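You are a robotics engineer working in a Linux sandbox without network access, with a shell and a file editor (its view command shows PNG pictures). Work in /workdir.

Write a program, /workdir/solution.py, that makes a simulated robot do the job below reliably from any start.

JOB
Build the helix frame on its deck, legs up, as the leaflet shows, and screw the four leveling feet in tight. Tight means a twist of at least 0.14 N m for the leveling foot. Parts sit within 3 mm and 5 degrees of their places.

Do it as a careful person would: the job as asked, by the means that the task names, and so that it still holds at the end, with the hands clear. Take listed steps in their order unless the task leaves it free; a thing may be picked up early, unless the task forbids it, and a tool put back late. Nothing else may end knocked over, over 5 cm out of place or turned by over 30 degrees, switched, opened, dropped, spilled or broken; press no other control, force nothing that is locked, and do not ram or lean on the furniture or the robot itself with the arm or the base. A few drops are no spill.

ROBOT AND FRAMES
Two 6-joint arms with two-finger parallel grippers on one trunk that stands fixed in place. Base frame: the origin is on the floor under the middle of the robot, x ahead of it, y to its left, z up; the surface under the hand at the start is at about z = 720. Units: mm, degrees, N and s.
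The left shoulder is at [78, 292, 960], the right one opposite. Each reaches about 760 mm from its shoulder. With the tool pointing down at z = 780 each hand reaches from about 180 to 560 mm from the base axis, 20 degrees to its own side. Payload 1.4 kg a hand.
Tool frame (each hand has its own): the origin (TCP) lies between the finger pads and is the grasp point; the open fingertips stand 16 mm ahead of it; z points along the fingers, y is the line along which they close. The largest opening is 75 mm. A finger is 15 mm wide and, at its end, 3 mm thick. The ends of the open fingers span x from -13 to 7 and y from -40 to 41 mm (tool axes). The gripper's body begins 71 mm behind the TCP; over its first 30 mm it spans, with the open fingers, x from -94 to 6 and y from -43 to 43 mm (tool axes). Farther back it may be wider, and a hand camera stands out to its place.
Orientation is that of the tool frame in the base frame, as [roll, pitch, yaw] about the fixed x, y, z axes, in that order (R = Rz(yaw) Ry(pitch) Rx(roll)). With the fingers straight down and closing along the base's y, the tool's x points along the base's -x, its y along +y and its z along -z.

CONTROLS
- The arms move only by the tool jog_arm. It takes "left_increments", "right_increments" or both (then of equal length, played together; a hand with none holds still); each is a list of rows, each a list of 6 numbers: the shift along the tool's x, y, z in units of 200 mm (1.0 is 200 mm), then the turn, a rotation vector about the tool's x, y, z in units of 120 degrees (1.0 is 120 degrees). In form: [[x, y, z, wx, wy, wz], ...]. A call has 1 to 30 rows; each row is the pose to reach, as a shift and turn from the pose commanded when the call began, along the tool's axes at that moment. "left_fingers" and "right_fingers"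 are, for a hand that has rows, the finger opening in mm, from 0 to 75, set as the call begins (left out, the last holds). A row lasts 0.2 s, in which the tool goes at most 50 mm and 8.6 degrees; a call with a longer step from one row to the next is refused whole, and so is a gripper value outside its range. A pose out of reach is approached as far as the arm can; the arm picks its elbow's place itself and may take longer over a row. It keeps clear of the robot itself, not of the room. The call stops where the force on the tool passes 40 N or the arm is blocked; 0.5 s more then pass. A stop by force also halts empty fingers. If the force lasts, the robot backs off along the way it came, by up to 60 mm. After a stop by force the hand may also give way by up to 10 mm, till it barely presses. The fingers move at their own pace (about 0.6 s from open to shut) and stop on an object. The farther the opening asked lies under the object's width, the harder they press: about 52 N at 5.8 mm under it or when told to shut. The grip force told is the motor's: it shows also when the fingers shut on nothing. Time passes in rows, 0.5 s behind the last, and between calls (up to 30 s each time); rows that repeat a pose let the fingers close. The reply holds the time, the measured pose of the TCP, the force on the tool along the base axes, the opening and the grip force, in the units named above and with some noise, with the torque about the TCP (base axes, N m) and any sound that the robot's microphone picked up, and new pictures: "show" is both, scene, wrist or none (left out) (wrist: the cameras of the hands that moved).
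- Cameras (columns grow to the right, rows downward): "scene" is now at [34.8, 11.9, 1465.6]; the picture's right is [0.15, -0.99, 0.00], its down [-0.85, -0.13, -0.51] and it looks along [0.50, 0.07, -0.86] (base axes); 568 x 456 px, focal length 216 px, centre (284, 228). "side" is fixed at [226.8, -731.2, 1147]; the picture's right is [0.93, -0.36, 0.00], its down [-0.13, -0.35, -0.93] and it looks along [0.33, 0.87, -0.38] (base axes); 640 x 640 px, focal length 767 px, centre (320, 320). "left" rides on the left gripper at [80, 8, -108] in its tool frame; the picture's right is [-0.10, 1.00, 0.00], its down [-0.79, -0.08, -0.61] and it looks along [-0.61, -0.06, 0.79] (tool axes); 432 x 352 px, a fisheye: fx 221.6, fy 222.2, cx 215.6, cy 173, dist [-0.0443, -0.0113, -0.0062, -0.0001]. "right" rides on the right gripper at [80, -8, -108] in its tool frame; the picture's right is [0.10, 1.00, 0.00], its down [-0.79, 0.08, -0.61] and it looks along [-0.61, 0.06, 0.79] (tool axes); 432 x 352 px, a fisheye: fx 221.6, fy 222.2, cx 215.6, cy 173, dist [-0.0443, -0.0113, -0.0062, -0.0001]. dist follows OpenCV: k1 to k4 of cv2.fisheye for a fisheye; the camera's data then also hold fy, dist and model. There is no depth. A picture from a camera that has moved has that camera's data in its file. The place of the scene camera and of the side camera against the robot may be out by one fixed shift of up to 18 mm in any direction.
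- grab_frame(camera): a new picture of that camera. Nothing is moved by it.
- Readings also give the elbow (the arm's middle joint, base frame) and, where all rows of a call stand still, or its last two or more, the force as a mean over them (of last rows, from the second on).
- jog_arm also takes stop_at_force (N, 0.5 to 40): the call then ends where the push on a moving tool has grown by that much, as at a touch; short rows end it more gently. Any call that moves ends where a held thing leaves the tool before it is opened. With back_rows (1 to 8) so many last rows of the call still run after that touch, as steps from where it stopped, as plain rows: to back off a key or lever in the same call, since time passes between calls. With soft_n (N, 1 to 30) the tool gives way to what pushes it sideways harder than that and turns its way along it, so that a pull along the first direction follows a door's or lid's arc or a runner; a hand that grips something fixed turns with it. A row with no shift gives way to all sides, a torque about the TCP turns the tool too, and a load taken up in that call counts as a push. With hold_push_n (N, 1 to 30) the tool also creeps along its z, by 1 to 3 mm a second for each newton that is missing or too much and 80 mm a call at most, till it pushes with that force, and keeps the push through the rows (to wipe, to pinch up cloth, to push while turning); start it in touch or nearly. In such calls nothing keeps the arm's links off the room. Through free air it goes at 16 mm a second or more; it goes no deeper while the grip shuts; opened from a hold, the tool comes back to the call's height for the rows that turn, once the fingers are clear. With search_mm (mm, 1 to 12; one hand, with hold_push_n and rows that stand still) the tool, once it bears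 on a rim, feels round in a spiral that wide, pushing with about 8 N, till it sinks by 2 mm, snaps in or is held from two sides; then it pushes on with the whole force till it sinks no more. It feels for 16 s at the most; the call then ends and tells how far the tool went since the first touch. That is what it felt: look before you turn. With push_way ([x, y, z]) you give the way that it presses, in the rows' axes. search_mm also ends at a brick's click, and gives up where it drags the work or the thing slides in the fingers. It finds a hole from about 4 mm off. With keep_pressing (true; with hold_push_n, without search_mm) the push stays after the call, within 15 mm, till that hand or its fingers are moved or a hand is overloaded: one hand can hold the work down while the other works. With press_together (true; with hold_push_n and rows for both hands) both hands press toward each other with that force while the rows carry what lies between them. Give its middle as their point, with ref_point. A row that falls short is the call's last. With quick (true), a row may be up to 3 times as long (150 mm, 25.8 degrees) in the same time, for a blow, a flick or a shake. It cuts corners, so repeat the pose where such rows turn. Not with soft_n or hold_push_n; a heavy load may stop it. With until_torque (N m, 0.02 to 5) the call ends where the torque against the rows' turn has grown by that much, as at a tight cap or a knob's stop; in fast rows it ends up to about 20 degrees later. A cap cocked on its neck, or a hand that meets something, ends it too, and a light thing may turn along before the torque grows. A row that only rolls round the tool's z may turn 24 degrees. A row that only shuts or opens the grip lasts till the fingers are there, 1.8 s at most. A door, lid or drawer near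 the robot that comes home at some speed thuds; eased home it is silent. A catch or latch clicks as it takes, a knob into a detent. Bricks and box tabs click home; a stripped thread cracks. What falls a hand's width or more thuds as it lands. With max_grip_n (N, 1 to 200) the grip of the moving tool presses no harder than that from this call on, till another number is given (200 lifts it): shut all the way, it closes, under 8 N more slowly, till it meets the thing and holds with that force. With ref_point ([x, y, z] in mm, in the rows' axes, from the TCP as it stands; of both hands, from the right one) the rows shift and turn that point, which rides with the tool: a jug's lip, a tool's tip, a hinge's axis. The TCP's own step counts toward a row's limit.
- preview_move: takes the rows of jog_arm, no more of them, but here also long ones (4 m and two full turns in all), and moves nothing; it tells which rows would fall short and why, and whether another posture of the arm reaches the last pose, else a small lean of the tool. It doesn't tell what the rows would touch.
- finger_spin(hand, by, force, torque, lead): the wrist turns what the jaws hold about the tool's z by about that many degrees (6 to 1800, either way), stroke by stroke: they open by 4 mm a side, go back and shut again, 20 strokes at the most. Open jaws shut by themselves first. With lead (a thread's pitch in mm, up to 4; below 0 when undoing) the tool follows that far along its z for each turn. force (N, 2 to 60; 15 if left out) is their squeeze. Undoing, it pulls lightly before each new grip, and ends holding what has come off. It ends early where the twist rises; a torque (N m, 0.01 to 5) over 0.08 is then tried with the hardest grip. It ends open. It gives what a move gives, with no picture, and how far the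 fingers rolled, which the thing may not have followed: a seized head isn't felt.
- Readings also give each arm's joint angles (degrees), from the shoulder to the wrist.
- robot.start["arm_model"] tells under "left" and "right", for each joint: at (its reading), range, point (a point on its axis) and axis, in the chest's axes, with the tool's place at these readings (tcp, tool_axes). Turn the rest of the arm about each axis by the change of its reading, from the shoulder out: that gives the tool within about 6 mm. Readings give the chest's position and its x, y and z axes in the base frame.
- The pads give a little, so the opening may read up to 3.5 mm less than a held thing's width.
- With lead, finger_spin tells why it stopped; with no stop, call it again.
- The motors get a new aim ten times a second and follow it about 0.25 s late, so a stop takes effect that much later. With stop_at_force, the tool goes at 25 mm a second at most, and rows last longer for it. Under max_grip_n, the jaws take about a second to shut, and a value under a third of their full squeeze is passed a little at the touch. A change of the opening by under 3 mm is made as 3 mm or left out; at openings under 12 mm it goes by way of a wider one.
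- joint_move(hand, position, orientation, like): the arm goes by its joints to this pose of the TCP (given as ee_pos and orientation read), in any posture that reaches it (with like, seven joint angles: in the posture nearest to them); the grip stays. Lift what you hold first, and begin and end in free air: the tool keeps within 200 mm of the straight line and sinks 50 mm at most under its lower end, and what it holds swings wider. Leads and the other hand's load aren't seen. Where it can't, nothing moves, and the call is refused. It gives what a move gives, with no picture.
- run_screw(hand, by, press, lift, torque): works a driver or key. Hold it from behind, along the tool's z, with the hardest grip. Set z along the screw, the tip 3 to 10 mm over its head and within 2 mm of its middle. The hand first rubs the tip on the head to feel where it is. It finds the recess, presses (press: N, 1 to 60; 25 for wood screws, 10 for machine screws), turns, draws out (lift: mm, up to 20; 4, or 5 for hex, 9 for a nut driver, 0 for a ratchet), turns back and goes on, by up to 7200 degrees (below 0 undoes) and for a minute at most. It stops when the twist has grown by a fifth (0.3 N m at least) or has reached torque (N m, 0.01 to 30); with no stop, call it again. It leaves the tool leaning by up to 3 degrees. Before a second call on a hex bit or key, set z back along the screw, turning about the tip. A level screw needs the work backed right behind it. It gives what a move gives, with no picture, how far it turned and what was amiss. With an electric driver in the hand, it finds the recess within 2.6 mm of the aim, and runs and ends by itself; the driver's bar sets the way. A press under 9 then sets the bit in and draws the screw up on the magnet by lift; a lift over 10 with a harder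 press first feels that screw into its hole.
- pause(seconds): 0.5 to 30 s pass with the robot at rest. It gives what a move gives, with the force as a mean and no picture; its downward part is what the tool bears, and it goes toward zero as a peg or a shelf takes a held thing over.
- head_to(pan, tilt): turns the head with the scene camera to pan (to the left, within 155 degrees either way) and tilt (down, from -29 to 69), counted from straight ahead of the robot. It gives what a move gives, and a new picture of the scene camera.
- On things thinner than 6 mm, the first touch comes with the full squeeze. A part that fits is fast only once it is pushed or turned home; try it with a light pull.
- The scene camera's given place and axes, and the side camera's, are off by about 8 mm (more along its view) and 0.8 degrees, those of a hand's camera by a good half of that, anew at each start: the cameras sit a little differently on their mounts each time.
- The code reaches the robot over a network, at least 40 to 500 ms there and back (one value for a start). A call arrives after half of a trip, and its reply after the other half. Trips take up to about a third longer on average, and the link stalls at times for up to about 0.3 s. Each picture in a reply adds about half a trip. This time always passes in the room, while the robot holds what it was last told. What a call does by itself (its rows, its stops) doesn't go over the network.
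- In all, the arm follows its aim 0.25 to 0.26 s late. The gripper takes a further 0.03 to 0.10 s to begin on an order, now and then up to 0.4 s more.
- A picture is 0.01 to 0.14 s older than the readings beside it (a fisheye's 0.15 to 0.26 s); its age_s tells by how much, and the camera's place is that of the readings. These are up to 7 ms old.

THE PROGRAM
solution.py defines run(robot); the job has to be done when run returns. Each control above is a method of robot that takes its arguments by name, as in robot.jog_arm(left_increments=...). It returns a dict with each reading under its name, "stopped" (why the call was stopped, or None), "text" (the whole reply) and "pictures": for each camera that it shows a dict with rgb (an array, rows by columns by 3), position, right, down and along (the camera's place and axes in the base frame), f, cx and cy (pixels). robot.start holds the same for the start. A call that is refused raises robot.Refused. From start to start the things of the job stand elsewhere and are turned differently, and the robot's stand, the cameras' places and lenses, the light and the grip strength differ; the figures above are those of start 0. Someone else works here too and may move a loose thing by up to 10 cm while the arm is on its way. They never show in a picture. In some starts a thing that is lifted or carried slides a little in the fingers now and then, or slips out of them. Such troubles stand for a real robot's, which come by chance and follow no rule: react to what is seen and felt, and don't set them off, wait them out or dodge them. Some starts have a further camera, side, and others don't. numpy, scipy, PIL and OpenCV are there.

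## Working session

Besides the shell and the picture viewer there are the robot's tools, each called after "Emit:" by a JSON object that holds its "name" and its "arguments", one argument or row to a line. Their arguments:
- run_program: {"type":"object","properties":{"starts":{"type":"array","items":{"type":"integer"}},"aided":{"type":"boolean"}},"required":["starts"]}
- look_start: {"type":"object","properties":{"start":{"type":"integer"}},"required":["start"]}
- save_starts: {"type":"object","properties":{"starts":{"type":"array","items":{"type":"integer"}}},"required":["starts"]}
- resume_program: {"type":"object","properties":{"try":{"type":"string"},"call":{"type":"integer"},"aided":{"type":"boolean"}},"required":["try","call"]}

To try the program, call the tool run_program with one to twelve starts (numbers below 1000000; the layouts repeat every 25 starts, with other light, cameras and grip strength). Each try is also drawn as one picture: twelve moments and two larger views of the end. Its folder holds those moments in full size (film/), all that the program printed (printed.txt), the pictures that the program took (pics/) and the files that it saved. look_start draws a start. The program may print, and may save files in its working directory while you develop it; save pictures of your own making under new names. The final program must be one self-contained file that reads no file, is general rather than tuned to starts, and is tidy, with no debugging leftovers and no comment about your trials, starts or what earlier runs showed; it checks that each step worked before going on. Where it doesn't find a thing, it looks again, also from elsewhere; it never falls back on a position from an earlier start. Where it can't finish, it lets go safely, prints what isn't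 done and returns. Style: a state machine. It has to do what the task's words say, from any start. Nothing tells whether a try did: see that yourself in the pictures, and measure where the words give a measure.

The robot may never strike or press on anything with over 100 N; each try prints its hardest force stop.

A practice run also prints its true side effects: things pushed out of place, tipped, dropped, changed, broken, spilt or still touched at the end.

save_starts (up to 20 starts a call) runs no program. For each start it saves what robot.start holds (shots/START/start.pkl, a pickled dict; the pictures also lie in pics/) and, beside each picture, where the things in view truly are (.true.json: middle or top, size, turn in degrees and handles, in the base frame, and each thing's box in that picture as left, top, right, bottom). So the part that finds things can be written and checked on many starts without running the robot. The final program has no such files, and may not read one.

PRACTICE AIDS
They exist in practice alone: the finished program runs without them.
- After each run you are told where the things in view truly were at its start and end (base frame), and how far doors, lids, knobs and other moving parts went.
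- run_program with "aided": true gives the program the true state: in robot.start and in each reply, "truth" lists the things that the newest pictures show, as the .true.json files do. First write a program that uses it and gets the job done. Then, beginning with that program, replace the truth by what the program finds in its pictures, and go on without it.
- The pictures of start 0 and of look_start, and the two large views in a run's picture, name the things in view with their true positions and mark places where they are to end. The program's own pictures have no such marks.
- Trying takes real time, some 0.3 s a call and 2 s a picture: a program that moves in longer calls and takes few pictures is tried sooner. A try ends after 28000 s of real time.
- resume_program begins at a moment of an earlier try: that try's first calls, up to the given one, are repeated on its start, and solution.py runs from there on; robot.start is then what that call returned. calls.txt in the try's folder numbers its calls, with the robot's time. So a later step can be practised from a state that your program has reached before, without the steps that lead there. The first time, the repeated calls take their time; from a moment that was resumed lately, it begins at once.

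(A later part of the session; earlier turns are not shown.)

```bash
cd /workdir/dev; cat src/60_arm.py src/62_relief.py src/64_wood.py
```

```text
# ---------------------------------------------------------------- moving an arm

SHAKE = np.array([0.3, 1.2, -1.1, 1.0, 0.6, 0.7])  # a swing, in degrees, that just frees each joint from its friction
DRAG = np.array([0.25, 0.9, 0.3, 0.55, 0.5, 0.35])  # how far friction holds each joint behind its aim
CALM = [*np.linspace(1.6, 0.6, 13), 0]  # swings that die away


class Arm:
    """Sends rows to one arm, and keeps track of the joint angles that its motors aim at."""

    def __init__(self, robot, world, hand):
        self.robot, self.world, self.hand = robot, world, hand
        self.chain = world.chains[hand]
        self.aim, self.synced = world.angles[hand], None
        self.droop = np.array([0, -0.08, -0.25, 0.15, 0, 0])
        self.reply = robot.start

    @property
    def angles(self):
        return self.world.angles[self.hand]

    @property
    def tool(self):
        return self.world.tool(self.hand)

    @property
    def opening(self):
        return self.world.openings[self.hand]

    @property
    def sure(self):
        """Whether the aim is known exactly: a stop of either arm resets it to where the tool is."""
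        return self.synced == self.world.stops and abs(self.aim - self.angles).max() < 2.5

    def take(self, reply):
        self.reply = reply
        self.world.read(reply)
        if reply["stopped"]:
            self.aim = self.angles
        return reply

    def jump(self, angles):
        """A move by the joints in free air, after which the aim is known exactly."""
        pose = self.chain.pose(angles)
        reply = self.robot.joint_move(hand=self.hand, position=pose[:3, 3].tolist(),
                                      orientation=to_euler(pose[:3, :3]).tolist(), like=np.insert(angles, 2, 0).tolist())
        self.aim, self.synced = angles, self.world.stops
        return self.take(reply)

    def rows(self, aims):
        back = inv(self.chain.pose(self.aim))
        steps = [back @ self.chain.pose(aim) for aim in aims]
        return [[*(step[:3, 3] / 200).tolist(), *(rotvec(step[:3, :3]) / 120).tolist()] for step in steps]

    def spaced(self, aims, most):
        """The aims, with more between them wherever a step would exceed most (mm, degrees)."""
        out, last = [], self.aim
        for aim in aims:
            for count in itertools.count(1):
                poses = [self.chain.pose(q) for q in np.linspace(last, aim, count + 1)]
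                steps = np.array([gap(a, b) for a, b in zip(poses, poses[1:])]).reshape(-1, 2, 3)
                if (np.linalg.norm(steps, axis=2) < most).all():
                    break
            out += list(np.linspace(last, aim, count + 1)[1:])
            last = aim
        return out

    def play(self, aims, fingers=None, show=False, **options):
        aims = self.spaced(aims, (44, 20 if options.get("quick") else 8.2))
        if fingers is not None:
            options[self.hand + "_fingers"] = float(fingers)
        for first in range(0, len(aims), 30):
            part = aims[first:first + 30]
            if show and first + 30 >= len(aims):
                options["show"] = "wrist"
            options[self.hand + "_increments"] = self.rows(part)
            reply = self.robot.jog_arm(**options)
            self.aim = part[-1]
            if self.take(reply)["stopped"]:
                break
        return self.reply

    def aims(self, poses):
        return [self.world.readings(self.hand, pose) + self.droop for pose in poses]

    def shaken(self, poses, sizes=1.2):
        """Aims that swing about these poses, so that friction leaves no joint behind."""
        sizes = np.broadcast_to(sizes, len(poses)) * (-1) ** np.arange(len(poses))
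        return [aim + SHAKE * size for aim, size in zip(self.aims(poses), sizes)]

    def led(self, poses):
        """Aims that run ahead of these poses by as much as friction holds each joint back."""
        aims = np.array(self.aims(poses))
        return list(aims + DRAG * np.tanh(np.gradient(aims, axis=0) / 0.15))

    def line(self, goal, step=12.0, start=None):
        """An even number of poses along the straight way from the tool, or from start, to goal."""
        start = self.tool if start is None else start
        way = gap(start, goal)
        count = 2 * max(1, math.ceil(max(norm(way[:3]) / step, norm(way[3:]) / 5) / 2))
        return [nudge(start, way * (k + 1) / count) for k in range(count)]

    def slide(self, goal, step=8.0, **options):
        """Goes straight to a pose, shaking itself free of friction, and stands still there."""
        line = self.line(goal, step)
        return self.play(self.shaken(line + [goal] * 2, [1.2] * len(line) + [0, 0]), **options)

    def settle(self, goal, step=6.0, **options):
        """Goes straight to a pose in free air, comes to rest on it, and learns how far the arm droops there."""
        line = self.line(goal, step) if norm(gap(self.tool, goal)[:3]) > step else []
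        reply = self.play(self.shaken(line + [goal] * len(CALM), [1.2] * len(line) + CALM), **options)
        miss = self.world.readings(self.hand, goal) - self.angles
        if abs(miss).max() < 1.0:
            self.droop = self.droop + 0.35 * miss
        return reply

    def reach(self, goal, near=1.5, tries=3, **options):
        """Settles again and again, aiming against its miss, till it is near a pose. Returns the miss in mm."""
        bias = np.zeros(6)
        for _ in range(tries):
            stopped = self.settle(nudge(goal, bias), **options)["stopped"]
            miss = gap(self.tool, goal)
            if stopped or norm(miss[:3]) < near:
                break
            bias += 0.4 * miss
        return norm(miss[:3])

    def relax(self):
        """Takes the aim back to where the tool is, so that it neither pushes nor pulls."""
        return self.play(self.shaken([self.tool] * 5, [1.2, 1.0, 0.8, 0.6, 0]))

    def grip(self, opening, **options):
        return self.play([self.aim] * 3, fingers=opening, **options)

    def torque(self, point):
        """The torque, in N m, that acts on the tool about the plumb line through a point."""
        lever = (self.tool[:3, 3] - point) / 1000
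        return self.reply[self.hand + "_torque"][2] + np.cross(lever, self.reply[self.hand + "_contact_force"])[2]
# ---------------------------------------------------------------- obstacles

class Relief:
    """The height of whatever stands on each spot of the table."""

    LOW, CELL, SIZE = np.array([-100.0, -850.0]), 2.0, (550, 850)

    def __init__(self, blocks):
        self.heights = np.full(self.SIZE, TABLE, np.float32)
        self.widened = {0: self.heights}
        for block in sorted(blocks, key=lambda block: block[:, 2].max()):
            outline = np.rint((block[:, 1::-1] - self.LOW[::-1]) * 16 / self.CELL).astype(np.int32)
            cv2.fillConvexPoly(self.heights, cv2.convexHull(outline), float(block[:, 2].max()), shift=4)

    def above(self, points, margin=0):
        """How high each point is over the things under it, these being widened by margin."""
        if margin not in self.widened:
            disc = cv2.getStructuringElement(cv2.MORPH_ELLIPSE, (2 * round(abs(margin) / self.CELL) + 1,) * 2)
            self.widened[margin] = (cv2.dilate if margin > 0 else cv2.erode)(self.heights, disc)
        cell = np.clip(np.rint((points[..., :2] - self.LOW) / self.CELL), 0, np.array(self.SIZE) - 1).astype(int)
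        return points[..., 2] - self.widened[margin][cell[..., 0], cell[..., 1]]

    def shows(self, eyes, points):
        """Whether nothing stands between eyes and what lies just over these points."""
        rays = eyes - points
        shares = np.geomspace(0.05, 0.7, 24).reshape(-1, *[1] * rays.ndim)
        return self.above(points + 12 * EZ + shares * rays).min(0) > 0


def fences(deck, joist_rack):
    """Blocks that keep the hands off the robot's own plate, shoulders and neck, the leaflet behind the deck and the wall."""
    back = carry(deck, DECK.blocks[0])[:, 0].max() + 28
    left = carry(joist_rack, JOIST_RACK.blocks[0])[:, 1].max() + 90
    boxes = [box((-100, 145), span(0, 820), (TABLE, 865)), box((-100, 1000), (max(left, 440), 850), (TABLE, 1500))]
    boxes += [box((-100, 120), span(y, 120), (TABLE, 1050)) for y in (-300, 300)] + [box((-100, 100), span(0, 240), (TABLE, 1500))]
    boxes += [box((back + 0.4 * h, 1000), span(deck[1, 3] - 30, 520), (TABLE, TABLE + h + 20)) for h in range(0, 280, 20)]
    return [corners(block) for block in boxes]
# ---------------------------------------------------------------- finding a stray joist or leg

def stray_wood(world, part, views):
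    """Copies of these views that show the odds for pale wood where no other is known to be. That tells its colours."""
    blocks = [carry(world.pose(item), block) for item in world.items if item is not part and not item.lost and item.kind != "foot"
              for block in item.shape.blocks if np.ptp(block[:, 2]) > 10 or item.kind == "long joist"]
    pieces = [np.vstack(ends) for block in blocks for ends in itertools.pairwise(np.linspace(block[:4], block[4:], 9))]
    counts, strays = collections.defaultdict(lambda: np.zeros((2, 32, 32, 16))), [copy.copy(view) for view in views]
    for view in strays:
        known = np.zeros(view.open.shape, np.uint8)
        for piece in pieces:
            if (carry(inv(view.pose), piece)[:, 2] > 0).all():
                cv2.fillConvexPoly(known, cv2.convexHull(np.rint(view.pixels(piece)).astype(np.int32)), 1)
        red, green, blue = np.log(view.image + 6).transpose(2, 0, 1)
        view.tones = np.clip([50 * (red - green) + 6, 22 * (red - blue) + 4, 6 * green - 18], 0, [[[31]], [[31]], [[15]]]).astype(int)
        spots = view.on_level(np.indices(known.shape)[::-1].transpose(1, 2, 0), TABLE)
        view.usable = view.open & ~ndimage.binary_dilation(known, iterations=2) & (np.linalg.norm(spots - view.pose[:3, 3], axis=-1) < 520)
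        for count, mask in zip(counts[view.camera], (view.open & ndimage.binary_erosion(known, iterations=2), view.usable)):
            np.add.at(count, tuple(view.tones[:, mask]), 1)
    for view in strays:
        wood, rest = (ndimage.gaussian_filter(count, 0.7) / (count.sum() + 1) for count in counts[view.camera])
        odds = ((wood - rest - 5e-5) / (wood + rest + 5e-5))[tuple(view.tones)].astype(np.float32)
        view.odds = cv2.GaussianBlur(cv2.medianBlur(odds, 3), (0, 0), 0.7)
        view.image = np.dstack([100 + 14 * view.odds] * 3)
        view.odds = view.odds * view.usable
    return strays


def fit_wood(world, part, views, pose, sigma):
    """The pose near the given one at which a joist or leg best fits these views, its score and the weight of evidence."""
    eyes = [inv(view.pose) for view in views]
    others = [(item.shape, world.pose(item)) for item in world.items if item is not part and not item.lost]
    middle = shift(*part.shape.boxes[0].mean(0))

    def place(x):
        return pose @ middle @ twist(x) @ inv(middle)

    def layout(x):
        return [[(part.shape, eye @ place(x), 1.0), *((shape, eye @ at, 0.0) for shape, at in others)] for eye in eyes]

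    fit = Fit(views, layout, sigma).search(reach=16, seeds=3)
    share, amount = fit.support()
    return place(fit.x), 1.5 * share * min(1.0, amount / 60), sum((t.trust * t.good * t.quality).sum() for _, t in fit.traces)


def find_wood(world, part, views, relief, centre, radius):
    """Poses and scores, best first, of a joist or leg that covers pale wood where none is known to be, near a point."""
    strays, rng, (low, high) = stray_wood(world, part, views), np.random.default_rng(0), part.shape.boxes[0]
    size = high - low
    along = size == size.max()
    body = np.stack(np.meshgrid(*[np.linspace(-0.42, 0.42, 1 + int(n ** 0.5 / 1.5)) * n for n in size]), -1).reshape(-1, 3)

    def odds(points):
        return np.array([view.sample(view.pixels(points), view.odds) for view in strays])

    def rate(poses):
        points = carry_all(poses, body)
        areas = [abs(lengthen(view.pose[:3, 3] - poses[:, :3, 3])[:, None] @ poses[:, :3, :3])[:, 0] @ (size.min() / size) for view in views]
        gaps = relief.above(points, -4)
        return (odds(points).mean(2) * areas).sum(0) - 0.03 * (gaps.min(1) - 8).clip(0) + 0.03 * gaps.clip(None, 0).mean(1)

    spots = np.r_[centre[:2], TABLE] + rng.uniform((-radius, -radius, 4), (radius, radius, 80), (60000, 3))
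    spots = spots[np.argsort(0.01 * abs(relief.above(spots) - 10) - odds(spots).sum(0))[:600]]
    found = []
    for lie in (np.eye(4), turn(x=90)):
        poses = np.array([planar(*spot, yaw) @ lie for spot in spots for yaw in rng.uniform(0, 180, 5)])
        for scale, kept in ((1.0, 50), (1.0, 30), (0.6, 20), (0.4, 20), (0.25, 20), (0, 1)):
            poses = np.repeat(poses[np.argsort(-rate(poses))[:kept]], 30, axis=0)
            noise = rng.normal(size=(2, len(poses), 3)) * scale * (np.arange(len(poses)) % 30 > 0)[:, None]
            poses[:, :3, 3] += (poses[:, :3, :3] @ (noise[0] * (4 + size / 12))[..., None])[..., 0]
            poses[:, :3, :3] = poses[:, :3, :3] @ Rotation.from_rotvec(noise[1] * (8 / size.max() + 0.04 + 0.2 * along)).as_matrix()
        found += [fit_wood(world, part, strays + views, poses[0] @ turn(x=flip) @ shift(*-(low + high) / 2), np.r_[5, 5, 5, 3 + 9 * along])
                  for flip in (0, 180)]
    return [entry[:2] for entry in sorted(found, key=lambda entry: -entry[2])]
```

```bash
cd /workdir/dev; cat src/65_plan.py
```

```text
# ---------------------------------------------------------------- how each kind of part is held and where it goes

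class Kind:
    """Grasps are tool poses in the part's frame. Its places, seats and then stands for a while, are poses in the deck's."""

    def __init__(self, shape, grasps, seats, turns, lift, stands=()):
        grasps = [g for g in grasps if not within(carry(g[0], BODY_POINTS), shape.boxes, 10).any()]
        self.shape, self.seats, self.places, self.lift = shape, seats, [*seats, *stands], lift
        self.grasps, self.costs, self.widths, self.openings = (np.array(column) for column in zip(*grasps))
        self.turns = np.array([turn(z=angle) for angle in np.arange(turns) * 360 / turns])


def joist_grasps(length):
    """Grasps from the top, and for a fallen joist from the bottom and across its height."""
    spots = np.arange(20 - length / 2, length / 2 - 10, 10)
    cuts = [*CROSS_ROWS] if length > 300 else []
    tops = [(down((x, 0, -10), yaw, tilt), 0.05 * max(abs(x) - 25, 0) + 0.08 * abs(tilt), JOIST_WIDTH, 28)
            for x in spots for yaw in (0, 180) for tilt in range(-30, 41, 10) if all(abs(x - cut) > 14 for cut in cuts)]
    fallen = [(shift(z=-20) @ turn(x=roll) @ down((x, 0, height), yaw, tilt), 3 + 0.04 * abs(x) + 0.1 * abs(tilt), width, width + 20)
              for roll, height, width in ((180, 10, JOIST_WIDTH), (90, 14.5, 40), (-90, 14.5, 40))
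              for x in (-90, -25, 25, 90) for yaw in (0, 180) for tilt in (-15, 0, 15)]
    return tops + fallen


def leg_grasps():
    """Grasps from the top, and for a fallen leg from the side."""
    tops = [(down((0, 0, -22), yaw, tilt) @ shift(2, 0, -5), 0.04 * abs(tilt) + 0.002 * tilt ** 2, LEG_WIDTH, 46)
            for yaw in range(0, 360, 90) for tilt in range(-45, 61, 15)]
    fallen = [(turn(z=yaw) @ shift(z=z) @ turn(y=90) @ down((0, 0, 10), flip, tilt), 3 + 0.08 * abs(tilt), LEG_WIDTH, 46)
              for yaw in range(0, 360, 90) for z in (-60, -80) for flip in (0, 180) for tilt in (-20, 0, 20)]
    return tops + fallen


def head_grasp(yaw, tilt, depth=5.0):
    """A grasp of a foot's head, with the fingertips this far beyond its middle."""
    return down((0, 0, 0), yaw, tilt) @ shift(1.5, 0, depth - 16)


def stud_grasp(tilt):
    """A grasp of a foot's stud, with the fingertips just short of the head."""
    pose = down((0, 0, 0), 0, 180 + tilt) @ shift(1, 0, -11)
    return shift(z=-HEAD / 2 - 3.5 - carry(pose, [(7, 0, 16), (-8, 0, 16)])[:, 2].max()) @ pose


def foot_grasps():
    """The same grasps of head and stud from each like turn. Those of no set width are rough: they serve only to move it."""
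    heads = [(head_grasp(0, tilt), 0.07 * abs(tilt) + cramped, 2 * HEAD_RADIUS, opening)
             for tilt in range(-90, 91, 15) for opening, cramped in ((46, 0), (39, 4))]
    studs = [(stud_grasp(tilt), 0.02 * abs(tilt), 2 * STUD_RADIUS, 24) for tilt in range(-20, 101, 10)]
    rough = [(shift(z=-STUD / 2) @ turn(x=side) @ head_grasp(0, 0), 4, 0, 42) for side in (90, -90)]
    rough += [(head_grasp(0, tilt, depth), 5 - depth, 0, 42) for tilt in range(-180, 180, 30) for depth in (0, -4)]
    return [(turn(z=yaw) @ pose, *rest) for yaw in range(0, 360, 15) for pose, *rest in heads + studs + rough]


KINDS = {
    "long joist": Kind(LONG_JOIST, joist_grasps(320), [shift(0, y, FRAME_TOP) for y in LONG_ROWS], 2, 68,
                       [shift(0, y, FRAME_TOP + 7) for y in (-45, 45)]),
    "cross joist": Kind(CROSS_JOIST, joist_grasps(260), [planar(x, 0, FRAME_TOP, 90) for x in CROSS_ROWS], 2, 68,
                        [planar(x, y, FRAME_TOP + 40, 90) for x in (-67, 67) for y in (-16, 16)]),
    "leg": Kind(LEG, leg_grasps(), [shift(x, y, DECK_TOP + LEG_HEIGHT) for x, y in POCKETS], 4, 60,
                [shift(x, y, DECK_TOP + LEG_HEIGHT) for x in (-50, 50) for y in (-45, 45)]),
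    "foot": Kind(FOOT, foot_grasps(), [shift(x, y, DECK_TOP + LEG_HEIGHT + THREAD + HEAD / 2) for x, y in POCKETS], 24, 42),
}

# ---------------------------------------------------------------- planning

NEEDED, PLENTY = 6.0, 16.0  # room of a posture that will just do, and that leaves nothing to wish for
NEVER = -1000.0
STAND_OFF = 55.0  # how far a hand keeps back before it takes a part from the other
PARTING = 11.0  # how far the giving hand then opens
APART = 40.0  # the gap that the arms keep between them
PARKS = {"left": down((270, 310, 980)), "right": down((270, -390, 980))}
SPOTS = np.dstack([GRID, np.full(GRID.shape[:2], TABLE)])[::5, ::5].reshape(-1, 3)


def hand_blocks(opening):
    """Boxes, in the tool's frame, that hold the gripper with its camera while it lets go of something this wide."""
    blocks = [box((-94, 6), span(0, 96), (-105, -68)), box((-80, -8), span(0, 72), (-260, -105)),
              box((66, 110), span(0, 52), (-135, -95)), box((0, 70), span(0, 20), (-126, -106))]
    return np.array(blocks + [box(x, span(0, opening + PARTING + 2 * y.max()), z) for x, y, z in map(np.transpose, FINGER_LAYERS)])


def spread_out(spots, ranks, apart, count):
    """The best of these spots that keep apart from each other."""
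    chosen = []
    for spot in spots[np.argsort(-ranks)]:
        if len(chosen) < count and all(norm(spot - rival) > apart for rival in chosen):
            chosen.append(spot)
    return chosen


def weaker(first, second):
    """The score of two steps, one after the other."""
    return np.minimum(first, second) + 0.01 * (first + second)


class Route:
    """One way to bring a part nearer to its seat: who takes it and how, whether it is passed on, and where it stops.

    It may stop in another seat or on a stand; with no stop it is laid down in an open spot, to be taken anew.
    """

    def __init__(self, score, part, seat, hand=None, grasp=None, stop=None, passed=False):
        self.score, self.part, self.seat, self.hand, self.grasp = score, part, seat, hand, grasp
        self.stop, self.passed = stop, passed


class Planner:
    """Chooses hands, grasps and ways from what the world model holds."""

    def __init__(self, world):
        self.world, self.fences, self.edge = world, [], None

    def relief(self, without=()):
        world = self.world
        return Relief([block for item in world.items if item not in without and item.parent not in HANDS and not item.lost
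                       for block in carry(world.pose(item), item.shape.blocks)] + self.fences)

    def table(self, margin):
        """The spots that are on the table, or no farther than margin off it. It goes on a little beside the racks."""
        sides = [y for item in self.world.parts("rack") for y in carry(self.world.pose(item), item.shape.skin)[:, 1]]
        return SPOTS[(SPOTS[:, 0] > self.edge - margin) & (SPOTS[:, 1] > min(sides) - margin - 70) & (SPOTS[:, 1] < max(sides) + margin + 70)]

    def ease(self, hand, tools, openings, relief, lift, needed=NEEDED):
        """A score for working at each of these tool poses, having come straight down by lift."""
        room = np.minimum(self.world.room(hand, tools), self.world.room(hand, shift(z=lift) @ tools) + 3)
        openings, scores = np.broadcast_to(openings, room.shape), np.full(room.shape, NEVER)
        tips = hand_points(0)[:, 2] > -25
        for opening in np.unique(openings):
            tried = (room > needed) & (openings == opening)
            if tried.any():
                points = carry_all(tools[tried], hand_points(opening))
                free = (relief.above(points[:, tips], 2).min(1) > 2) & (relief.above(points[:, ~tips], 6).min(1) > 7)
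                snug = sum(relief.above(points, margin).min(1) < 2 for margin in (6, 12))
                scores[tried] = np.where(free, np.minimum(room[tried], PLENTY) - 2 * snug, NEVER)
        return scores

    def takes(self, hand, kind, pose, relief):
        """For each grasp, the score of taking a part that has this pose."""
        return self.ease(hand, pose @ kind.grasps, kind.openings, relief, kind.lift) - kind.costs

    def _puts(self, hand, kind, place, relief, grasps, widths, needed):
        tools = (self.world.frame("deck") @ kind.places[place] @ kind.turns)[:, None] @ grasps
        scores = self.ease(hand, tools, widths + 16, relief, kind.lift, needed)
        return scores - 0.2 * np.clip(45 - self.world.spare(hand, tools), 0, 45)  # a stretched arm is less exact

    def puts(self, hand, kind, place, relief):
        """For each grasp, the score of putting a part in one of its places."""
        scores, exact = np.full(len(kind.grasps), NEVER), kind.widths > 0
        scores[exact] = self._puts(hand, kind, place, relief, kind.grasps[exact], kind.widths[exact], NEEDED).max(0)
        return scores - kind.costs

    def puts_held(self, part, place, relief):
        """For each like turn, the score of putting a held part in one of its places."""
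        return self._puts(part.parent, KINDS[part.kind], place, relief, inv(part.pose)[None], part.width, 2.0)[:, 0]

    def routes(self, parts, seats):
        """The best route for each of these like parts to each of these seats."""
        name, around = parts[0].kind, self.relief(parts)
        kind, world = KINDS[name], self.world
        stops = range(len(kind.seats), len(kind.places)) or world.free_seats(name)
        puts = functools.lru_cache(None)(lambda hand, place: self.puts(hand, kind, place, around))

        @functools.lru_cache(None)
        def onward(stop, seat):
            start = world.frame("deck") @ kind.places[stop]
            return max(weaker(self.takes(hand, kind, start, around), puts(hand, seat)).max() for hand in HANDS)

        @functools.lru_cache(None)
        def takes(part, hand):
            if part.parent in HANDS:
                return np.array([PLENTY if part.parent == hand else NEVER])
            return self.takes(hand, kind, world.pose(part), self.relief([part])) - part.shunned

        @functools.lru_cache(None)
        def first_step(part, hand, place, passed):
            held = part.parent == hand
            if takes(part, hand).max() < NEVER / 2:
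                return NEVER, None
            if passed:
                holds = (inv(part.pose)[None], [part.width]) if held else (kind.grasps, kind.widths)
                return next(self.pairs(kind, *holds, takes(part, hand), puts(other(hand), place)), (NEVER, None))[:2]
            if held:
                return self.puts_held(part, place, around).max() + 5, None
            scores = weaker(takes(part, hand), puts(hand, place))
            return scores.max(), scores.argmax()

        found = {}
        for part, seat in itertools.product(parts, seats):
            hand = max(HANDS, key=lambda side: takes(part, side).max())
            scores = takes(part, hand)
            best = Route(scores.max() - (30 if name == "foot" else 60), part, seat, hand, scores.argmax())
            for passed, stop, hand in itertools.product((False, True), [seat, *stops], HANDS):
                toll = 12 * passed + 10 * (stop != seat) + 12 * part.failures[passed]
                if best.score < PLENTY - toll and (stop == seat or best.score < onward(stop, seat) - toll):
                    score, grasp = first_step(part, hand, stop, passed)
                    score = (score if stop == seat else weaker(score, onward(stop, seat))) - toll
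                    if score > best.score:
                        best = Route(score, part, seat, hand, grasp, stop, passed)
            found[part, seat] = best
        return found

    def next_route(self, parts, seats):
        """Shares the seats out among the parts, and gives the hardest route; those that bode ill wait till last."""
        found = self.routes(parts, seats)
        count = min(len(parts), len(seats))
        shares = [[found[pair] for pair in zip(some, order)]
                  for some in itertools.combinations(parts, count) for order in itertools.permutations(seats, count)]
        best = max(shares, key=lambda routes: sum(max(route.score, -100) for route in routes))
        return min((route for route in best if route.score > NEVER / 2), default=None,
                   key=lambda route: (route.stop is None or np.max(route.part.shunned) > 9, route.score))

    @staticmethod
    def pairs(kind, grasps, widths, gives, gets):
        """Yields, best first, the score of giving and receiving grasps that leave each other alone, and these two."""
        givers = np.flatnonzero((gives > NEVER / 2) & (np.array(widths) > 0))
        getters, balls = np.flatnonzero(gets > NEVER / 2), HAND_BALLS[[1, 2, 4, 5, 6, 7]]
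        if not len(givers) or not len(getters):
            return
        middles = [carry_all(poses, balls[:, :3]).reshape(-1, 3) for poses in (grasps[givers], kind.grasps[getters])]
        gaps = distance.cdist(*middles).reshape(len(givers), len(balls), len(getters), -1) - balls[:, 3, None, None] - balls[:, 3]
        scores = np.where(gaps.min((1, 3)) > 15, weaker(gives[givers, None], gets[getters]), NEVER)
        sight = np.linspace(CAMERA - 30 * EZ, (0, 0, 10), 10)[:-2]
        for at in np.argsort(-scores, axis=None)[:600]:
            i, j = np.unravel_index(at, scores.shape)
            giver, getter = givers[i], getters[j]
            own = np.vstack([hand_points(kind.openings[getter]), hand_points(kind.widths[getter]), sight])
            points, blocks = carry(inv(grasps[giver]) @ kind.grasps[getter], own), hand_blocks(widths[giver])
            if scores[i, j] > NEVER / 2 and not within(points[own[:, 2] > -5], blocks, 2).any() \
                    and not within(points[own[:, 2] <= -5], blocks, 12).any():
                yield scores[i, j], giver, getter

    def meeting(self, part, stop):
        """A pose of the giving tool in the air, and a grasp by which the other hand can take the part there for its stop."""
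        world, kind, relief, giver = self.world, KINDS[part.kind], self.relief(), part.parent
        taker, rng = other(giver), np.random.default_rng(part.failures[True])
        pairs = list(self.pairs(kind, inv(part.pose)[None], [part.width], np.array([PLENTY]), self.puts(taker, kind, stop, relief)))
        if not pairs:
            return None, None
        merits, _, grasps = (np.array(column) for column in zip(*pairs))
        picks, tools = rng.integers(len(pairs), size=12000), np.tile(np.eye(4), (12000, 1, 1))
        tools[:, :3, :3] = Rotation.from_quat(rng.normal(size=(12000, 4))).as_matrix()
        tools[:, :3, 3] = rng.uniform((280, -100, 900), (480, 100, 1040), (12000, 3))
        for scale in (1.0, 0.6, 0.3, 0.0):
            takers = tools @ part.pose @ kind.grasps[grasps[picks]]
            room = np.min([world.room(hand, poses @ shift(z=-back))
                           for hand, poses in ((giver, tools), (taker, takers)) for back in (0, STAND_OFF)], 0)
            likings = 0.6 * merits[picks] - 2 * (tools + takers)[:, 2, 2] - 0.01 * tools[:, 2, 3]
            few = np.argsort(-np.minimum(room, PLENTY) - likings)[:400]
            gaps, limbs = world.gaps(giver, tools[few], takers[few]), len(LIMB_BALLS)
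            apart = np.minimum(gaps[:, :limbs].min((1, 2)), gaps[..., :limbs].min((1, 2)))
            points = [carry_all(tools[few] @ part.pose, part.shape.skin), *(carry_all(t[few], hand_points(50)) for t in (tools, takers))]
            clear = relief.above(np.hstack(points), 16).min(1)
            room = np.min([room[few], NEEDED + (apart - APART - 5) / 3, NEEDED + (clear - 30) / 2], 0)
            order = np.argsort(-np.minimum(room, PLENTY) - likings[few] - 20 * (room > NEEDED))[:60]
            picks, tools = np.repeat(picks[few[order]], 40), np.repeat(tools[few[order]], 40, axis=0)
            noise = rng.normal(size=(2, len(tools), 3)) * scale * (np.arange(len(tools)) % 40 > 0)[:, None]
            tools[:, :3, :3] = Rotation.from_rotvec(0.2 * noise[0]).as_matrix() @ tools[:, :3, :3]
            tools[:, :3, 3] += 25 * noise[1]
        return (tools[0], grasps[picks[0]]) if room[order[0]] > NEEDED else (None, None)

    def clearing(self, part):
        """A pose in an open spot at which the held part can be laid down, as low and as upright as may be."""
        hand, relief, opening = part.parent, self.relief(), part.width + 16
        spots = self.table(-70)
        rank = np.minimum(self.world.room(hand, np.array([down(spot + 30 * EZ) for spot in spots])), 20)
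        rank += 6 * sum(relief.above(spots, margin) > -height for margin, height in ((30, 10), (50, 25), (70, 25)))
        tools = np.array([down(spot + 300 * EZ, yaw, tilt) for spot in spread_out(spots, rank, 50, 8)
                          for yaw in range(0, 360, 30) for tilt in range(-30, 46, 15)])
        tools[:, 2, 3] -= np.minimum(relief.above(carry_all(tools @ part.pose, part.shape.skin)).min(1) - 1,
                                     relief.above(carry_all(tools, hand_points(opening)), 2).min(1) - 3)
        poses = tools @ part.pose
        scores = self.ease(hand, tools, opening, relief, KINDS[part.kind].lift) + 10 * poses[:, 2, 2] - 0.3 * poses[:, 2, 3]
        return poses[scores.argmax()]

    def stroke(self, foot):
        """The hand, tilt and yaws, in clockwise order, of the best stroke for turning a foot."""
        centre, relief = shift(*self.world.pose(foot)[:3, 3]), self.relief([foot])
        yaws, best = np.arange(360, -360, -5.0), (NEVER, None, 0, [])
        for hand, tilt in itertools.product(HANDS, (0, 12, 24, 36, 48)):
            tools = centre @ np.array([head_grasp(yaw, tilt, 2.0) for yaw in yaws[:72]])
            labels, count = ndimage.label(np.tile(self.ease(hand, tools, 48, relief, 30), 2) > NEEDED + 1)
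            if count:
                run = yaws[labels == np.bincount(labels)[1:].argmax() + 1]
                best = max(best, (min(len(run) * 5, 200) - 2.0 * tilt, hand, tilt, run), key=lambda entry: entry[0])
        return best[1:]

    def haven(self, hand, rivals):
        """A pose near its park at which a hand leaves room for the other one at each of the poses rivals."""
        world, side = self.world, np.sign(PARKS[hand][1, 3])
        moves = np.array(list(itertools.product((0, -60, 60), (0, 70, 140), (0, 70, 140), (0, 20, 40), (0, 40, 80))))
        tools = np.array([down(PARKS[hand][:3, 3] + (x, side * y, z), side * yaw, tilt) for x, y, z, tilt, yaw in moves])
        usable = (world.room(hand, tools) > NEEDED) & (self.relief().above(carry_all(tools, hand_points(75)), 16).min(1) > 25)
        gaps = np.min([world.gaps(hand, tools, rival).min((1, 2)) for rival in rivals], 0)
        return tools[np.where(usable, np.minimum(gaps, APART + 20) - 0.03 * abs(moves).sum(1), NEVER).argmax()]

    def vantage(self, hand, point, far, favour, rivals):
        """A tool pose from which the hand's camera sees a point past the other arm, or None. favour rates lines of sight."""
        world, relief = self.world, self.relief()
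        ahead = math.degrees(math.atan2(*(point - world.chains[hand].base)[1::-1]))
        options = np.array(list(itertools.product((0, 40, 90), range(-150, 151, 15), range(-30, 81, 10))))
        tools = np.array([down(point, ahead + yaw, tilt) @ shift(*(far + back) * np.array([0.24, 0, -0.97]) - CAMERA)
                          for back, yaw, tilt in options])
        room = world.room(hand, tools)
        usable = (room > 2) & (relief.above(carry_all(tools, hand_points(75)), 16).min(1) > 25)
        for rival in rivals:
            usable[usable] = world.gaps(hand, tools[usable], rival).min((1, 2)) > APART
        eyes, (middles, radii) = carry_all(tools, CAMERA[None])[:, 0], world.balls(other(hand), rivals[-1])
        bulky = radii > 30
        hidden = (np.linalg.norm(np.linspace(point, eyes, 12)[..., None, :] - middles[bulky], axis=-1) < radii[bulky]).any((0, 2))
        scores = np.minimum(room, 12) - abs(options) @ (0.05, 0.025, 0.05) + favour(lengthen(eyes - point))
        scores -= 15 * (hidden | ~relief.shows(eyes, point))
        for tried in range(6):
            best = np.where(usable, scores, NEVER).argmax()
            if usable[best] and self.way(hand, tools[best], 75)[1] < 6:
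                return tools[best]
            usable &= np.linalg.norm(eyes - eyes[best], axis=1) > 50 + 20 * tried
        return None

    def way(self, hand, goal, opening):
        """Joint angles that lead to a tool pose over the things on the table and past the other arm, and the room that they lack."""
        world, relief, start, held = self.world, self.relief(), self.world.tool(hand), self.world.held(hand)
        points = np.vstack([hand_points(opening), *([carry(held.pose, held.shape.skin)] if held else [])])
        first, last, limits = world.angles[hand], world.readings(hand, goal), world.chains[hand].limits

        def raised(pose, level):
            inward = unit(np.r_[world.chains[hand].base[:2] - pose[:2, 3], 0])
            tries = np.array([shift(*(inward * step + EZ * (level - pose[2, 3]))) @ pose for step in range(0, 160, 20)])
            return tries[np.minimum(world.room(hand, tries), NEEDED).argmax()]

        def rate(vias):
            stops = [first, *np.clip(vias, limits[:, 0] + 6, limits[:, 1] - 6), last] if len(vias) else [first, last]
            path = np.vstack([np.linspace(a, b, 2 + int(abs(b - a).max() / 3.5)) for a, b in zip(stops, stops[1:])])
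            tools = world.tools(hand, path)
            clear = np.min([relief.above(carry_all(tools, points), 16).min(1), 22 + 3 * (world.room(hand, tools) - 2),
                            world.gaps(hand, tools, world.tool(other(hand))).min((1, 2)) - 8], 0)
            eased = 3.0 * np.arange(len(path))
            lack = np.maximum(np.minimum(np.minimum(clear[0] + eased, clear[-1] + eased[::-1]), 22) - clear, 0)
            return (np.minimum(lack, 60) ** 2 + 0.1 * lack).sum() + len(path), stops[1:], lack.max()

        best, top, rng = rate([]), max(start[2, 3], goal[2, 3]), np.random.default_rng(0)
        detours = [[raised(pose, top + rise) for pose in (start, goal)] for rise in (0, 35, 80, 130, 190)]
        detours += [[goal @ shift(z=-90)], [start @ shift(z=-90)], [start @ shift(z=-90), goal @ shift(z=-90)]]
        for vias in detours + [None] * 250:
            if best[2] < (2 if vias else 4):
                break
            if vias:
                vias = [world.readings(hand, pose) for pose in vias]
            else:
                vias = best[1][:-1] if len(best[1]) > 2 else np.linspace([first, *best[1]][-2], last, 3)[:2]
                vias = vias + rng.normal(size=(2, 6)) * rng.choice([3, 8, 20]) * (rng.random((2, 1)) < 0.7)
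            best = min(best, rate(vias), key=lambda entry: entry[0])
        return best[1:]

    def pull(self):
        """The shift, first aside and then back, that brings the deck nearer yet leaves it well on the table."""
        world = self.world
        deck = world.frame("deck")
        rim = carry(deck, DECK.skin[DECK.skin[:, 2] == 0])
        others = cKDTree(np.vstack([carry(world.pose(item), item.shape.skin)[:, :2] for item in world.items
                                    if item.parent != "deck" and not item.lost]))
        nearest = max(self.edge + 105, 245 + abs(deck[0, :2] * (135, 105)).max())
        best = (0.0, np.zeros(3))
        for length, side in itertools.product(np.arange(deck[0, 3] - nearest, 15, -10), range(-40, 41, 4)):
            gaps = [others.query((rim + (-back, side, 0))[:, :2])[0].min() for back in np.linspace(0, length, 12)]
            if min(gaps) > 2.5:
                best = max(best, (length + 3 * min(min(gaps), 14) - 0.6 * abs(side), np.array([-length, side, 0.0])),
                           key=lambda entry: entry[0])
        return best[1]
```

```bash
cd /workdir/dev; sed -n 1,360p src/90_job.py
```

```text
# ---------------------------------------------------------------- the job

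IN_BERTH = {"long joist": (3, 0.6, 0.3, 0.5, 0.1, 0.3), "cross joist": (3, 0.6, 0.3, 0.5, 0.1, 0.3),
            "leg": (1.5, 1.5, 0.3, 1, 1, 1.5)}
IN_SEAT = {"long joist": (0.3, 0.3, 0.2, 0.3, 0.1, 0.1), "cross joist": (0.3, 0.3, 0.2, 0.3, 0.1, 0.1),
           "leg": (0.8, 0.8, 0.3, 0.6, 0.6, 1)}
ASTRAY = (3, 3, 6, 2, 2, 2)
BEARINGS = {"long joist": [(-60, 0, -47), (60, 0, -47)], "cross joist": [(-105, 0, -40), (105, 0, -40)],
            "leg": [(0, 0, -LEG_HEIGHT)], "foot": [(0, 0, -HEAD / 2 - STUD)]}
PROBES = np.array([(x, y, 0) for x in np.arange(-5, 5.1, 0.5) for y in np.arange(-5, 5.1, 0.5)])
PATIENCE = 18  # setbacks with one part after which the job is given up


def ledges(name, seat):
    """The heights over its seat at which a part may catch on its way down, with the offset that gets it past each."""
    outward = np.sign(KINDS[name].seats[seat][:3, 3]) * (1, 1, 0)
    if name == "long joist":
        return [(32, 3.5 * outward)] * bool(outward.any()) + [(7, 0 * outward)]
    if name == "cross joist":
        return [(40, 0.7 * outward), (32, 0.7 * outward), (20, 0 * outward)]
    if name == "leg":
        return [(40, -2.5 * outward), (32, 1.0 * outward)]
    return [(7, 0 * outward)]


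def change(before, after):
    """The greater of the shift in mm and the turn in degrees between two poses."""
    return max(map(norm, gap(before, after).reshape(2, 3)))


class Setback(Exception):
    """Something went wrong; the job goes on with the given state."""

    def __init__(self, trouble, state):
        super().__init__(trouble)
        self.state = state


class Job:
    """A state machine: each state is a method that returns the next one, or raises a Setback."""

    def __init__(self, robot):
        self.robot, self.world = robot, World(robot.start)
        self.planner = Planner(self.world)
        self.arms = {hand: Arm(robot, self.world, hand) for hand in HANDS}
        self.part = self.route = self.turner = None
        self.eyes = []  # the hands whose cameras are on the work
        self.blanks = []  # poses at which something only looked like a missing part
        self.tries = self.pulls = 0
        self.world.items = [
            Item("deck", DECK, "deck", np.eye(4)), Item("rack", JOIST_RACK, "joist rack", np.eye(4)),
            Item("rack", LEG_RACK, "leg rack", np.eye(4)), *(Item("leg", LEG, "leg rack", berth) for berth in LEG_BERTHS),
            *(Item(name, KINDS[name].shape, "joist rack", berth) for name, berth in JOIST_BERTHS),
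            *(Item("foot", FOOT, "leg rack", shift(0, 60, 15), lost=True) for _ in POCKETS)]

    def run(self):
        state, ends = self.begin, iter((self.give_up, self.finish))
        while state:
            try:
                state = state()
            except Exception as trouble:
                print(trouble)
                self.tries += 1
                state = getattr(trouble, "state", self.recover) if self.tries < PATIENCE else next(ends, self.report)

    # ------------------------------------------------------------ moving and holding

    def travel(self, hand, goal, opening=None, show=False):
        arm = self.arms[hand]
        stops = [stop + arm.droop for stop in self.planner.way(hand, goal, opening or arm.opening)[0]]
        stopped = arm.play([*np.repeat(stops, 2, axis=0), stops[-1]], fingers=opening, show=show)["stopped"]
        self.check_grip(hand)
        if stopped:
            raise Setback(f"the {hand} arm met something on its way", self.recover)
        if not arm.sure:
            arm.jump(stops[-1])

    def park(self, hand, *rivals):
        """Takes a hand aside, to where it leaves room for the other hand, also at the poses rivals."""
        goal = self.planner.haven(hand, [self.world.tool(other(hand)), *rivals])
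        if change(self.arms[hand].tool, goal) > 30:
            self.travel(hand, goal)

    def approach(self, hand, goal, opening=None):
        self.park(other(hand), goal)
        self.travel(hand, goal, opening, True)
        self.eyes = [hand]

    def clasp(self, hand, grasp):
        """Shuts the fingers on the part, and tells whether they hold it."""
        arm, part, kind = self.arms[hand], self.part, KINDS[self.part.kind]
        arm.grip(0, max_grip_n=45 if part.kind == "foot" else 200)
        if not (-3.5 < arm.opening - kind.widths[grasp] < 2.5 if kind.widths[grasp] else arm.opening > 5):
            return False
        self.world.attach(part, hand)
        off = inv(kind.grasps[grasp]) @ inv(part.pose)
        part.pose = inv(kind.grasps[grasp] @ twist(np.r_[off[:3, 3], rotvec(off[:3, :3])] * (1, 0, 1, 0, 1, 0)))
        part.seat, part.width, part.failures = None, arm.opening, collections.Counter()
        return True

    def check_grip(self, hand):
        part = self.world.held(hand)
        if part and abs(self.arms[hand].opening - part.width) > 3.5:
            self.lose(part)
            raise Setback(f"the {part.kind} has slipped out of the fingers", self.recover)

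    def leave(self, part):
        """Notes that a part now lies loose where it is thought to be."""
        place = self.world.pose(part)
        self.world.attach(part, min(BASES, key=lambda base: norm(gap(self.world.frame(base), place)[:3])))
        part.seat, part.shunned, part.failures = None, 0.0, collections.Counter()

    def lose(self, part):
        self.leave(part)
        part.lost, part.searches, part.astray, part.shape = True, 0, True, part.shape.astray

    def put(self, pose):
        """Lowers the held part to a pose, lets go and draws back."""
        part = self.part
        arm = self.arms[part.parent]
        arm.settle(pose @ inv(part.pose), 4)
        arm.grip(part.width + 14)
        self.leave(part)
        arm.slide(shift(z=KINDS[part.kind].lift) @ arm.tool)

    def leg_in(self, seat):
        return next(leg for leg in self.world.parts("leg") if leg.seat == seat)

    def seat_pose(self, part, place):
        """Where a part is to be, in the deck's frame."""
        pose = KINDS[part.kind].places[place] @ part.like
        if part.kind == "foot":
            pose[:2, 3] = self.leg_in(place).pose[:2, 3]
        return pose

    def misfit(self, part, seat):
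        """How far the points on which a part bears are from their places, along the deck's axes."""
        pose = inv(self.world.frame("deck")) @ self.world.pose(part)
        return carry(pose, BEARINGS[part.kind]) - carry(self.seat_pose(part, seat), BEARINGS[part.kind])

    def is_seated(self, part):
        return part.seat is not None and (part.kind == "foot" or abs(self.misfit(part, part.seat)).max() < 4)

    # ------------------------------------------------------------ looking

    def view(self, camera):
        pictures = (self.arms[camera].reply.pop("pictures", None) if camera in HANDS else None) or {}
        return self.world.view({"pictures": pictures} if camera in pictures else self.robot.grab_frame(camera=camera), camera)

    def look(self, hands, free=None, wide=False):
        views = [self.view(hand) for hand in hands]
        fit = self.world.measure(views, free, wide)
        return self.world.accept(fit if fit.sound or wide else self.world.measure(views, free, True))

    def look_at(self, point, far, views=(), hand=None):
        """Looks at a point from another side than these views do."""
        hand = hand or HANDS[int(point[1] < 60)]
        earlier = lengthen(np.array([-EZ, *(view.pose[:3, 3] - point for view in views)]))

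        def favour(sights):
            return 0.25 * np.degrees(np.arccos((sights @ earlier.T).max(1).clip(0.77, 1)))

        self.park(other(hand))
        goal = self.planner.vantage(hand, point, far, favour, [self.world.tool(other(hand))])
        self.approach(hand, self.arms[hand].tool if goal is None else goal, None if self.world.held(hand) else 75)
        return self.look([hand], wide=True)

    def watch(self):
        """Has the free hand look from the side at the part that the other is about to lower."""
        part, kind = self.part, KINDS[self.part.kind]
        tool, hand = self.arms[part.parent].tool, other(part.parent)
        point = carry(self.world.pose(part), part.shape.skin.mean(0)) - kind.lift / 2 * EZ
        goal = self.planner.vantage(hand, point, 190 if part.kind == "foot" else 260, lambda sights: 16 * abs(sights @ tool[:3, 1]),
                                    [tool, shift(z=-kind.lift) @ tool, shift(z=-kind.lift / 2) @ tool])
        if goal is not None:
            self.travel(hand, goal, 75, True)
            self.eyes += [hand] * bool(self.look([hand], wide=True).sound)

    def refit(self, part, tight, loose, starts=()):
        """Looks at a part, and takes it to be off by more than tight only where that fits clearly better."""
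        world, views, before = self.world, [self.view(hand) for hand in self.eyes], part.pose
        fit = world.measure(views, {part: tight})
        for count, part.pose in enumerate([before, *starts]):
            if not fit.sound or fit.share[part] < 0.6 or count == 0 and len(views) > 1:
                rival = world.measure(views, {part: loose}, True)
                if rival.sound and (not fit.sound or rival.amount[part] > 1.04 * fit.amount[part] + 4):
                    fit = rival
        part.pose = before
        return world.accept(fit)

    def move(self, part, pose):
        """Gives a part a new pose. A foot keeps its turn about its own axis, and is noted if it stands in a leg."""
        world = self.world
        if part.kind == "foot" and part.parent not in HANDS:
            offs = carry(inv(world.frame("deck")), pose[:3, 3]) - np.array(KINDS["foot"].seats)[:, :3, 3] + 2.5 * EZ
            part.seat = next((seat for seat in world.free_seats("foot") if abs(offs[seat]).max() < 7 and pose[2, 2] > 0.9), None)
            if part.seat is not None:
                part.parent, part.target, part.pose = "deck", part.seat, shift(z=offs[part.seat, 2] - 2.5) @ self.seat_pose(part, part.seat)
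                return
        if part.kind == "foot":
            pose = rigid(aligned(world.pose(part), pose[:3, 2])[:3, :3], pose[:3, 3])
        part.pose = inv(world.frame(part.parent)) @ pose

    def refit_foot(self, foot, views, *doubts):
        """Fits a foot with each of these doubts of place and axis, and tells whether it is there."""
        best, pinched = (None, 0.45), self.world.frame(foot.parent)[:3, 1] * (foot.parent == views[0].camera)
        for spread, swing in doubts:
            found = fit_known_foot(views, self.world.pose(foot), spread, swing, pinched)
            if found[1] > best[1] + 0.1:
                best = found
        if best[0] is not None:
            self.move(foot, best[0])
        return best[0] is not None

    def sight(self, part):
        """Looks at a part that stands or lies free, and tells whether it is still there."""
        if part.kind == "foot":
            fit = self.look(self.eyes)
        else:
            fit = self.refit(part, (IN_BERTH if part.seat is None else IN_SEAT)[part.kind], ASTRAY)
        if not fit.sound:
            raise Setback("things are not where they were", self.survey)
        if part.kind == "foot":
            return self.refit_foot(part, fit.views, (1.0, 1.0), (2.5, 3.0 * len(fit.views)))
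        return fit.share[part] > 0.45

    def check_hold(self, thorough):
        """Measures how the part lies in the fingers. Returns the fit, and whether the part was seen."""
        part = self.part
        if part.kind == "foot":
            fit = self.look(self.eyes, {self.leg_in(self.route.stop): IN_SEAT["leg"]})
            return fit, self.refit_foot(part, fit.views, *[(1.0, 2.5), (4.0, 12.0 if part.parent in self.eyes else 3.0)][:1 + thorough])
        across = abs(part.pose[1, :3])
        slid = np.r_[(0.4 if part.kind == "leg" else 1, 0.4, 0.8) * (1 - across), 0.5 * across]
        if thorough:
            fit = self.refit(part, 0.25 + slid, 0.25 + 8 * slid, [turn(y=pivot) @ part.pose for pivot in (12, -12, 25, -25)])
        else:
            fit = self.look(self.eyes, {part: 0.25 + slid})
        return fit, fit.share[part] > 0.4

    def check_work(self, thorough):
        """Measures how the part lies in the fingers, and where the deck is."""
        if not self.check_hold(thorough)[0].sound:
            raise Setback("the deck is not where it was", self.survey)

    def sweep(self, centre, radius):
        """Views that show each spot of the table round a point from several sides."""
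        relief, spots = self.planner.relief(), self.planner.table(20)
        spots = spots - relief.above(spots)[:, None] * EZ
        spots = spots[(np.linalg.norm((spots - centre)[:, :2], axis=1) < radius) & (spots[:, 2] < TABLE + 60) & (spots[:, 0] < 720)]
        nearness = np.exp(-distance.cdist(spots, spots, "sqeuclidean") / 2 / 70 ** 2)
        wanted, views = np.full(len(spots), 3), []
        while len(views) < radius / 40 and wanted.sum() > 0.15 * len(spots):
            at = (nearness @ wanted ** 2).argmax()
            views += self.look_at(spots[at] + 12 * EZ, 270, views).views
            view, eye = views[-1], views[-1].pose[:3, 3]
            seen = view.clear(view.pixels(spots), view.open) & relief.shows(eye, spots) & (np.linalg.norm(spots - eye, axis=1) < 380)
            wanted = np.maximum(wanted - (seen | (nearness[at] > 0.7)), 0)
        return views

    def examine(self, part, pose):
        """Takes three close looks, and tells whether the part lies near this pose."""
        views, middle, relief = [], carry(pose, part.shape.boxes[0].mean(0)), self.planner.relief([part])
        for _ in range(3):
            views += self.look_at(middle, 170 if part.kind == "foot" else 240, views).views
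        if part.kind == "foot":
            pose, score = fit_lying_foot(views, relief, middle, (10, 5, 2.5)) if part.astray else fit_known_foot(views, pose, 3.0, 8.0)
        elif part.astray:
            pose, score = find_wood(self.world, part, views, relief, middle, 40)[0]
        else:
            pose, score, _ = fit_wood(self.world, part, views, pose, ASTRAY)
        if score > LIKELY:
            self.move(part, pose)
        return score > LIKELY

    def find(self, name):
        """Looks over the table, more widely each time, round where a missing part was last thought to be."""
        world = self.world
        missing = [part for part in world.parts(name) if part.lost]
        first = min(missing, key=lambda part: part.searches)
        centre, radius = carry(world.pose(first), first.shape.skin.mean(0)), min(190 + 80 * first.searches, 430)
        for part in missing:
            part.searches += norm(gap(world.pose(part), world.pose(first))[:3]) < 100
        views, relief, doubtful = self.sweep(centre, radius), self.planner.relief(), 0
        found = find_feet(views, relief, centre, radius) if name == "foot" else find_wood(world, first, views, relief, centre, radius)
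        for pose, score in found:
            rivals = [world.pose(part) for part in world.parts(name) if not part.lost] + self.blanks * bool(score < SURE)
            if not missing or score < POSSIBLE or doubtful > 3 or any(norm(gap(pose, rival)[:3]) < 22 for rival in rivals):
                continue
            part = min(missing, key=lambda part: norm(gap(world.pose(part), pose)[:3]))
            if score > SURE and name == "foot":
                self.move(part, pose)
            elif not self.examine(part, pose):
                self.blanks, doubtful = self.blanks + [pose], doubtful + 1
                continue
            part.lost, part.sure = False, True
            missing.remove(part)

    # ------------------------------------------------------------ finding things

    def begin(self):
        for hand, arm in self.arms.items():
            arm.jump(self.world.readings(hand, PARKS[hand]))
        return self.survey

    def survey(self):
        """Finds the deck and both racks, first from the head and then from each hand."""
        world, planner = self.world, self.planner
        for hand in HANDS:
            self.park(hand)
        view = self.view("scene")
        for base in BASES:
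            items = [item for item in world.items if item.parent == base and not item.lost and item.kind != "foot"]
            pose, score = locate(view, base, items)
            if score < 0.3 and planner.edge is None:
                raise Setback(f"the {base} is not in sight", self.turn_head)
            if base == "deck" and abs(wrap(yaw_of(pose) - yaw_of(world.frame(base)))) > 90:
                pose = pose @ turn(z=180)
            world.place(base, pose if score > 0.3 else world.frame(base), (14, 14, 2))
        world.accept(world.measure([view]))
        if planner.edge is None:
            planner.edge = table_edge(view, world.frame("deck"))
        planner.fences = fences(world.frame("deck"), world.frame("joist rack")) if not self.pulls else planner.fences
        for hand, base, offset in (("left", "deck", (-40, 110, 20)), ("left", "joist rack", (-40, -60, 40)),
                                   ("right", "deck", (-40, -130, 20))):
            if not self.look_at(world.frame(base)[:3, 3] + offset, 300, hand=hand).sound:
                raise Setback(f"the {hand} hand doesn't see the {base} where the head does", self.turn_head)
        return self.choose if self.part else self.take_stock

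    def turn_head(self):
        pan, tilt = self.robot.start["head pan, tilt"]
        side = (-1) ** int(self.tries)
        self.world.read(self.robot.head_to(pan=pan + 12 * side, tilt=min(tilt + 5 * side, 68)))
        return self.survey

    def take_stock(self):
        if any(foot.lost for foot in self.world.parts("foot")):
            self.find("foot")
        return self.draw_deck

    def search(self):
        self.find(self.part.kind)
        return self.choose

    def study(self):
        """Makes sure of a part whose pose is in doubt."""
        part = self.part
        part.sure = self.examine(part, self.world.pose(part))
        if not part.sure:
            self.lose(part)
            raise Setback(f"the {part.kind} is not where it was", self.choose)
        return self.choose

    # ------------------------------------------------------------ building

    def draw_deck(self):
        """Pulls the deck by one of its brackets to where the arms reach all of it."""
        world, planner = self.world, self.planner
        way, relief = planner.pull(), planner.relief()
        if norm(way) < 25 + 10 * self.pulls or self.pulls > 2:
```

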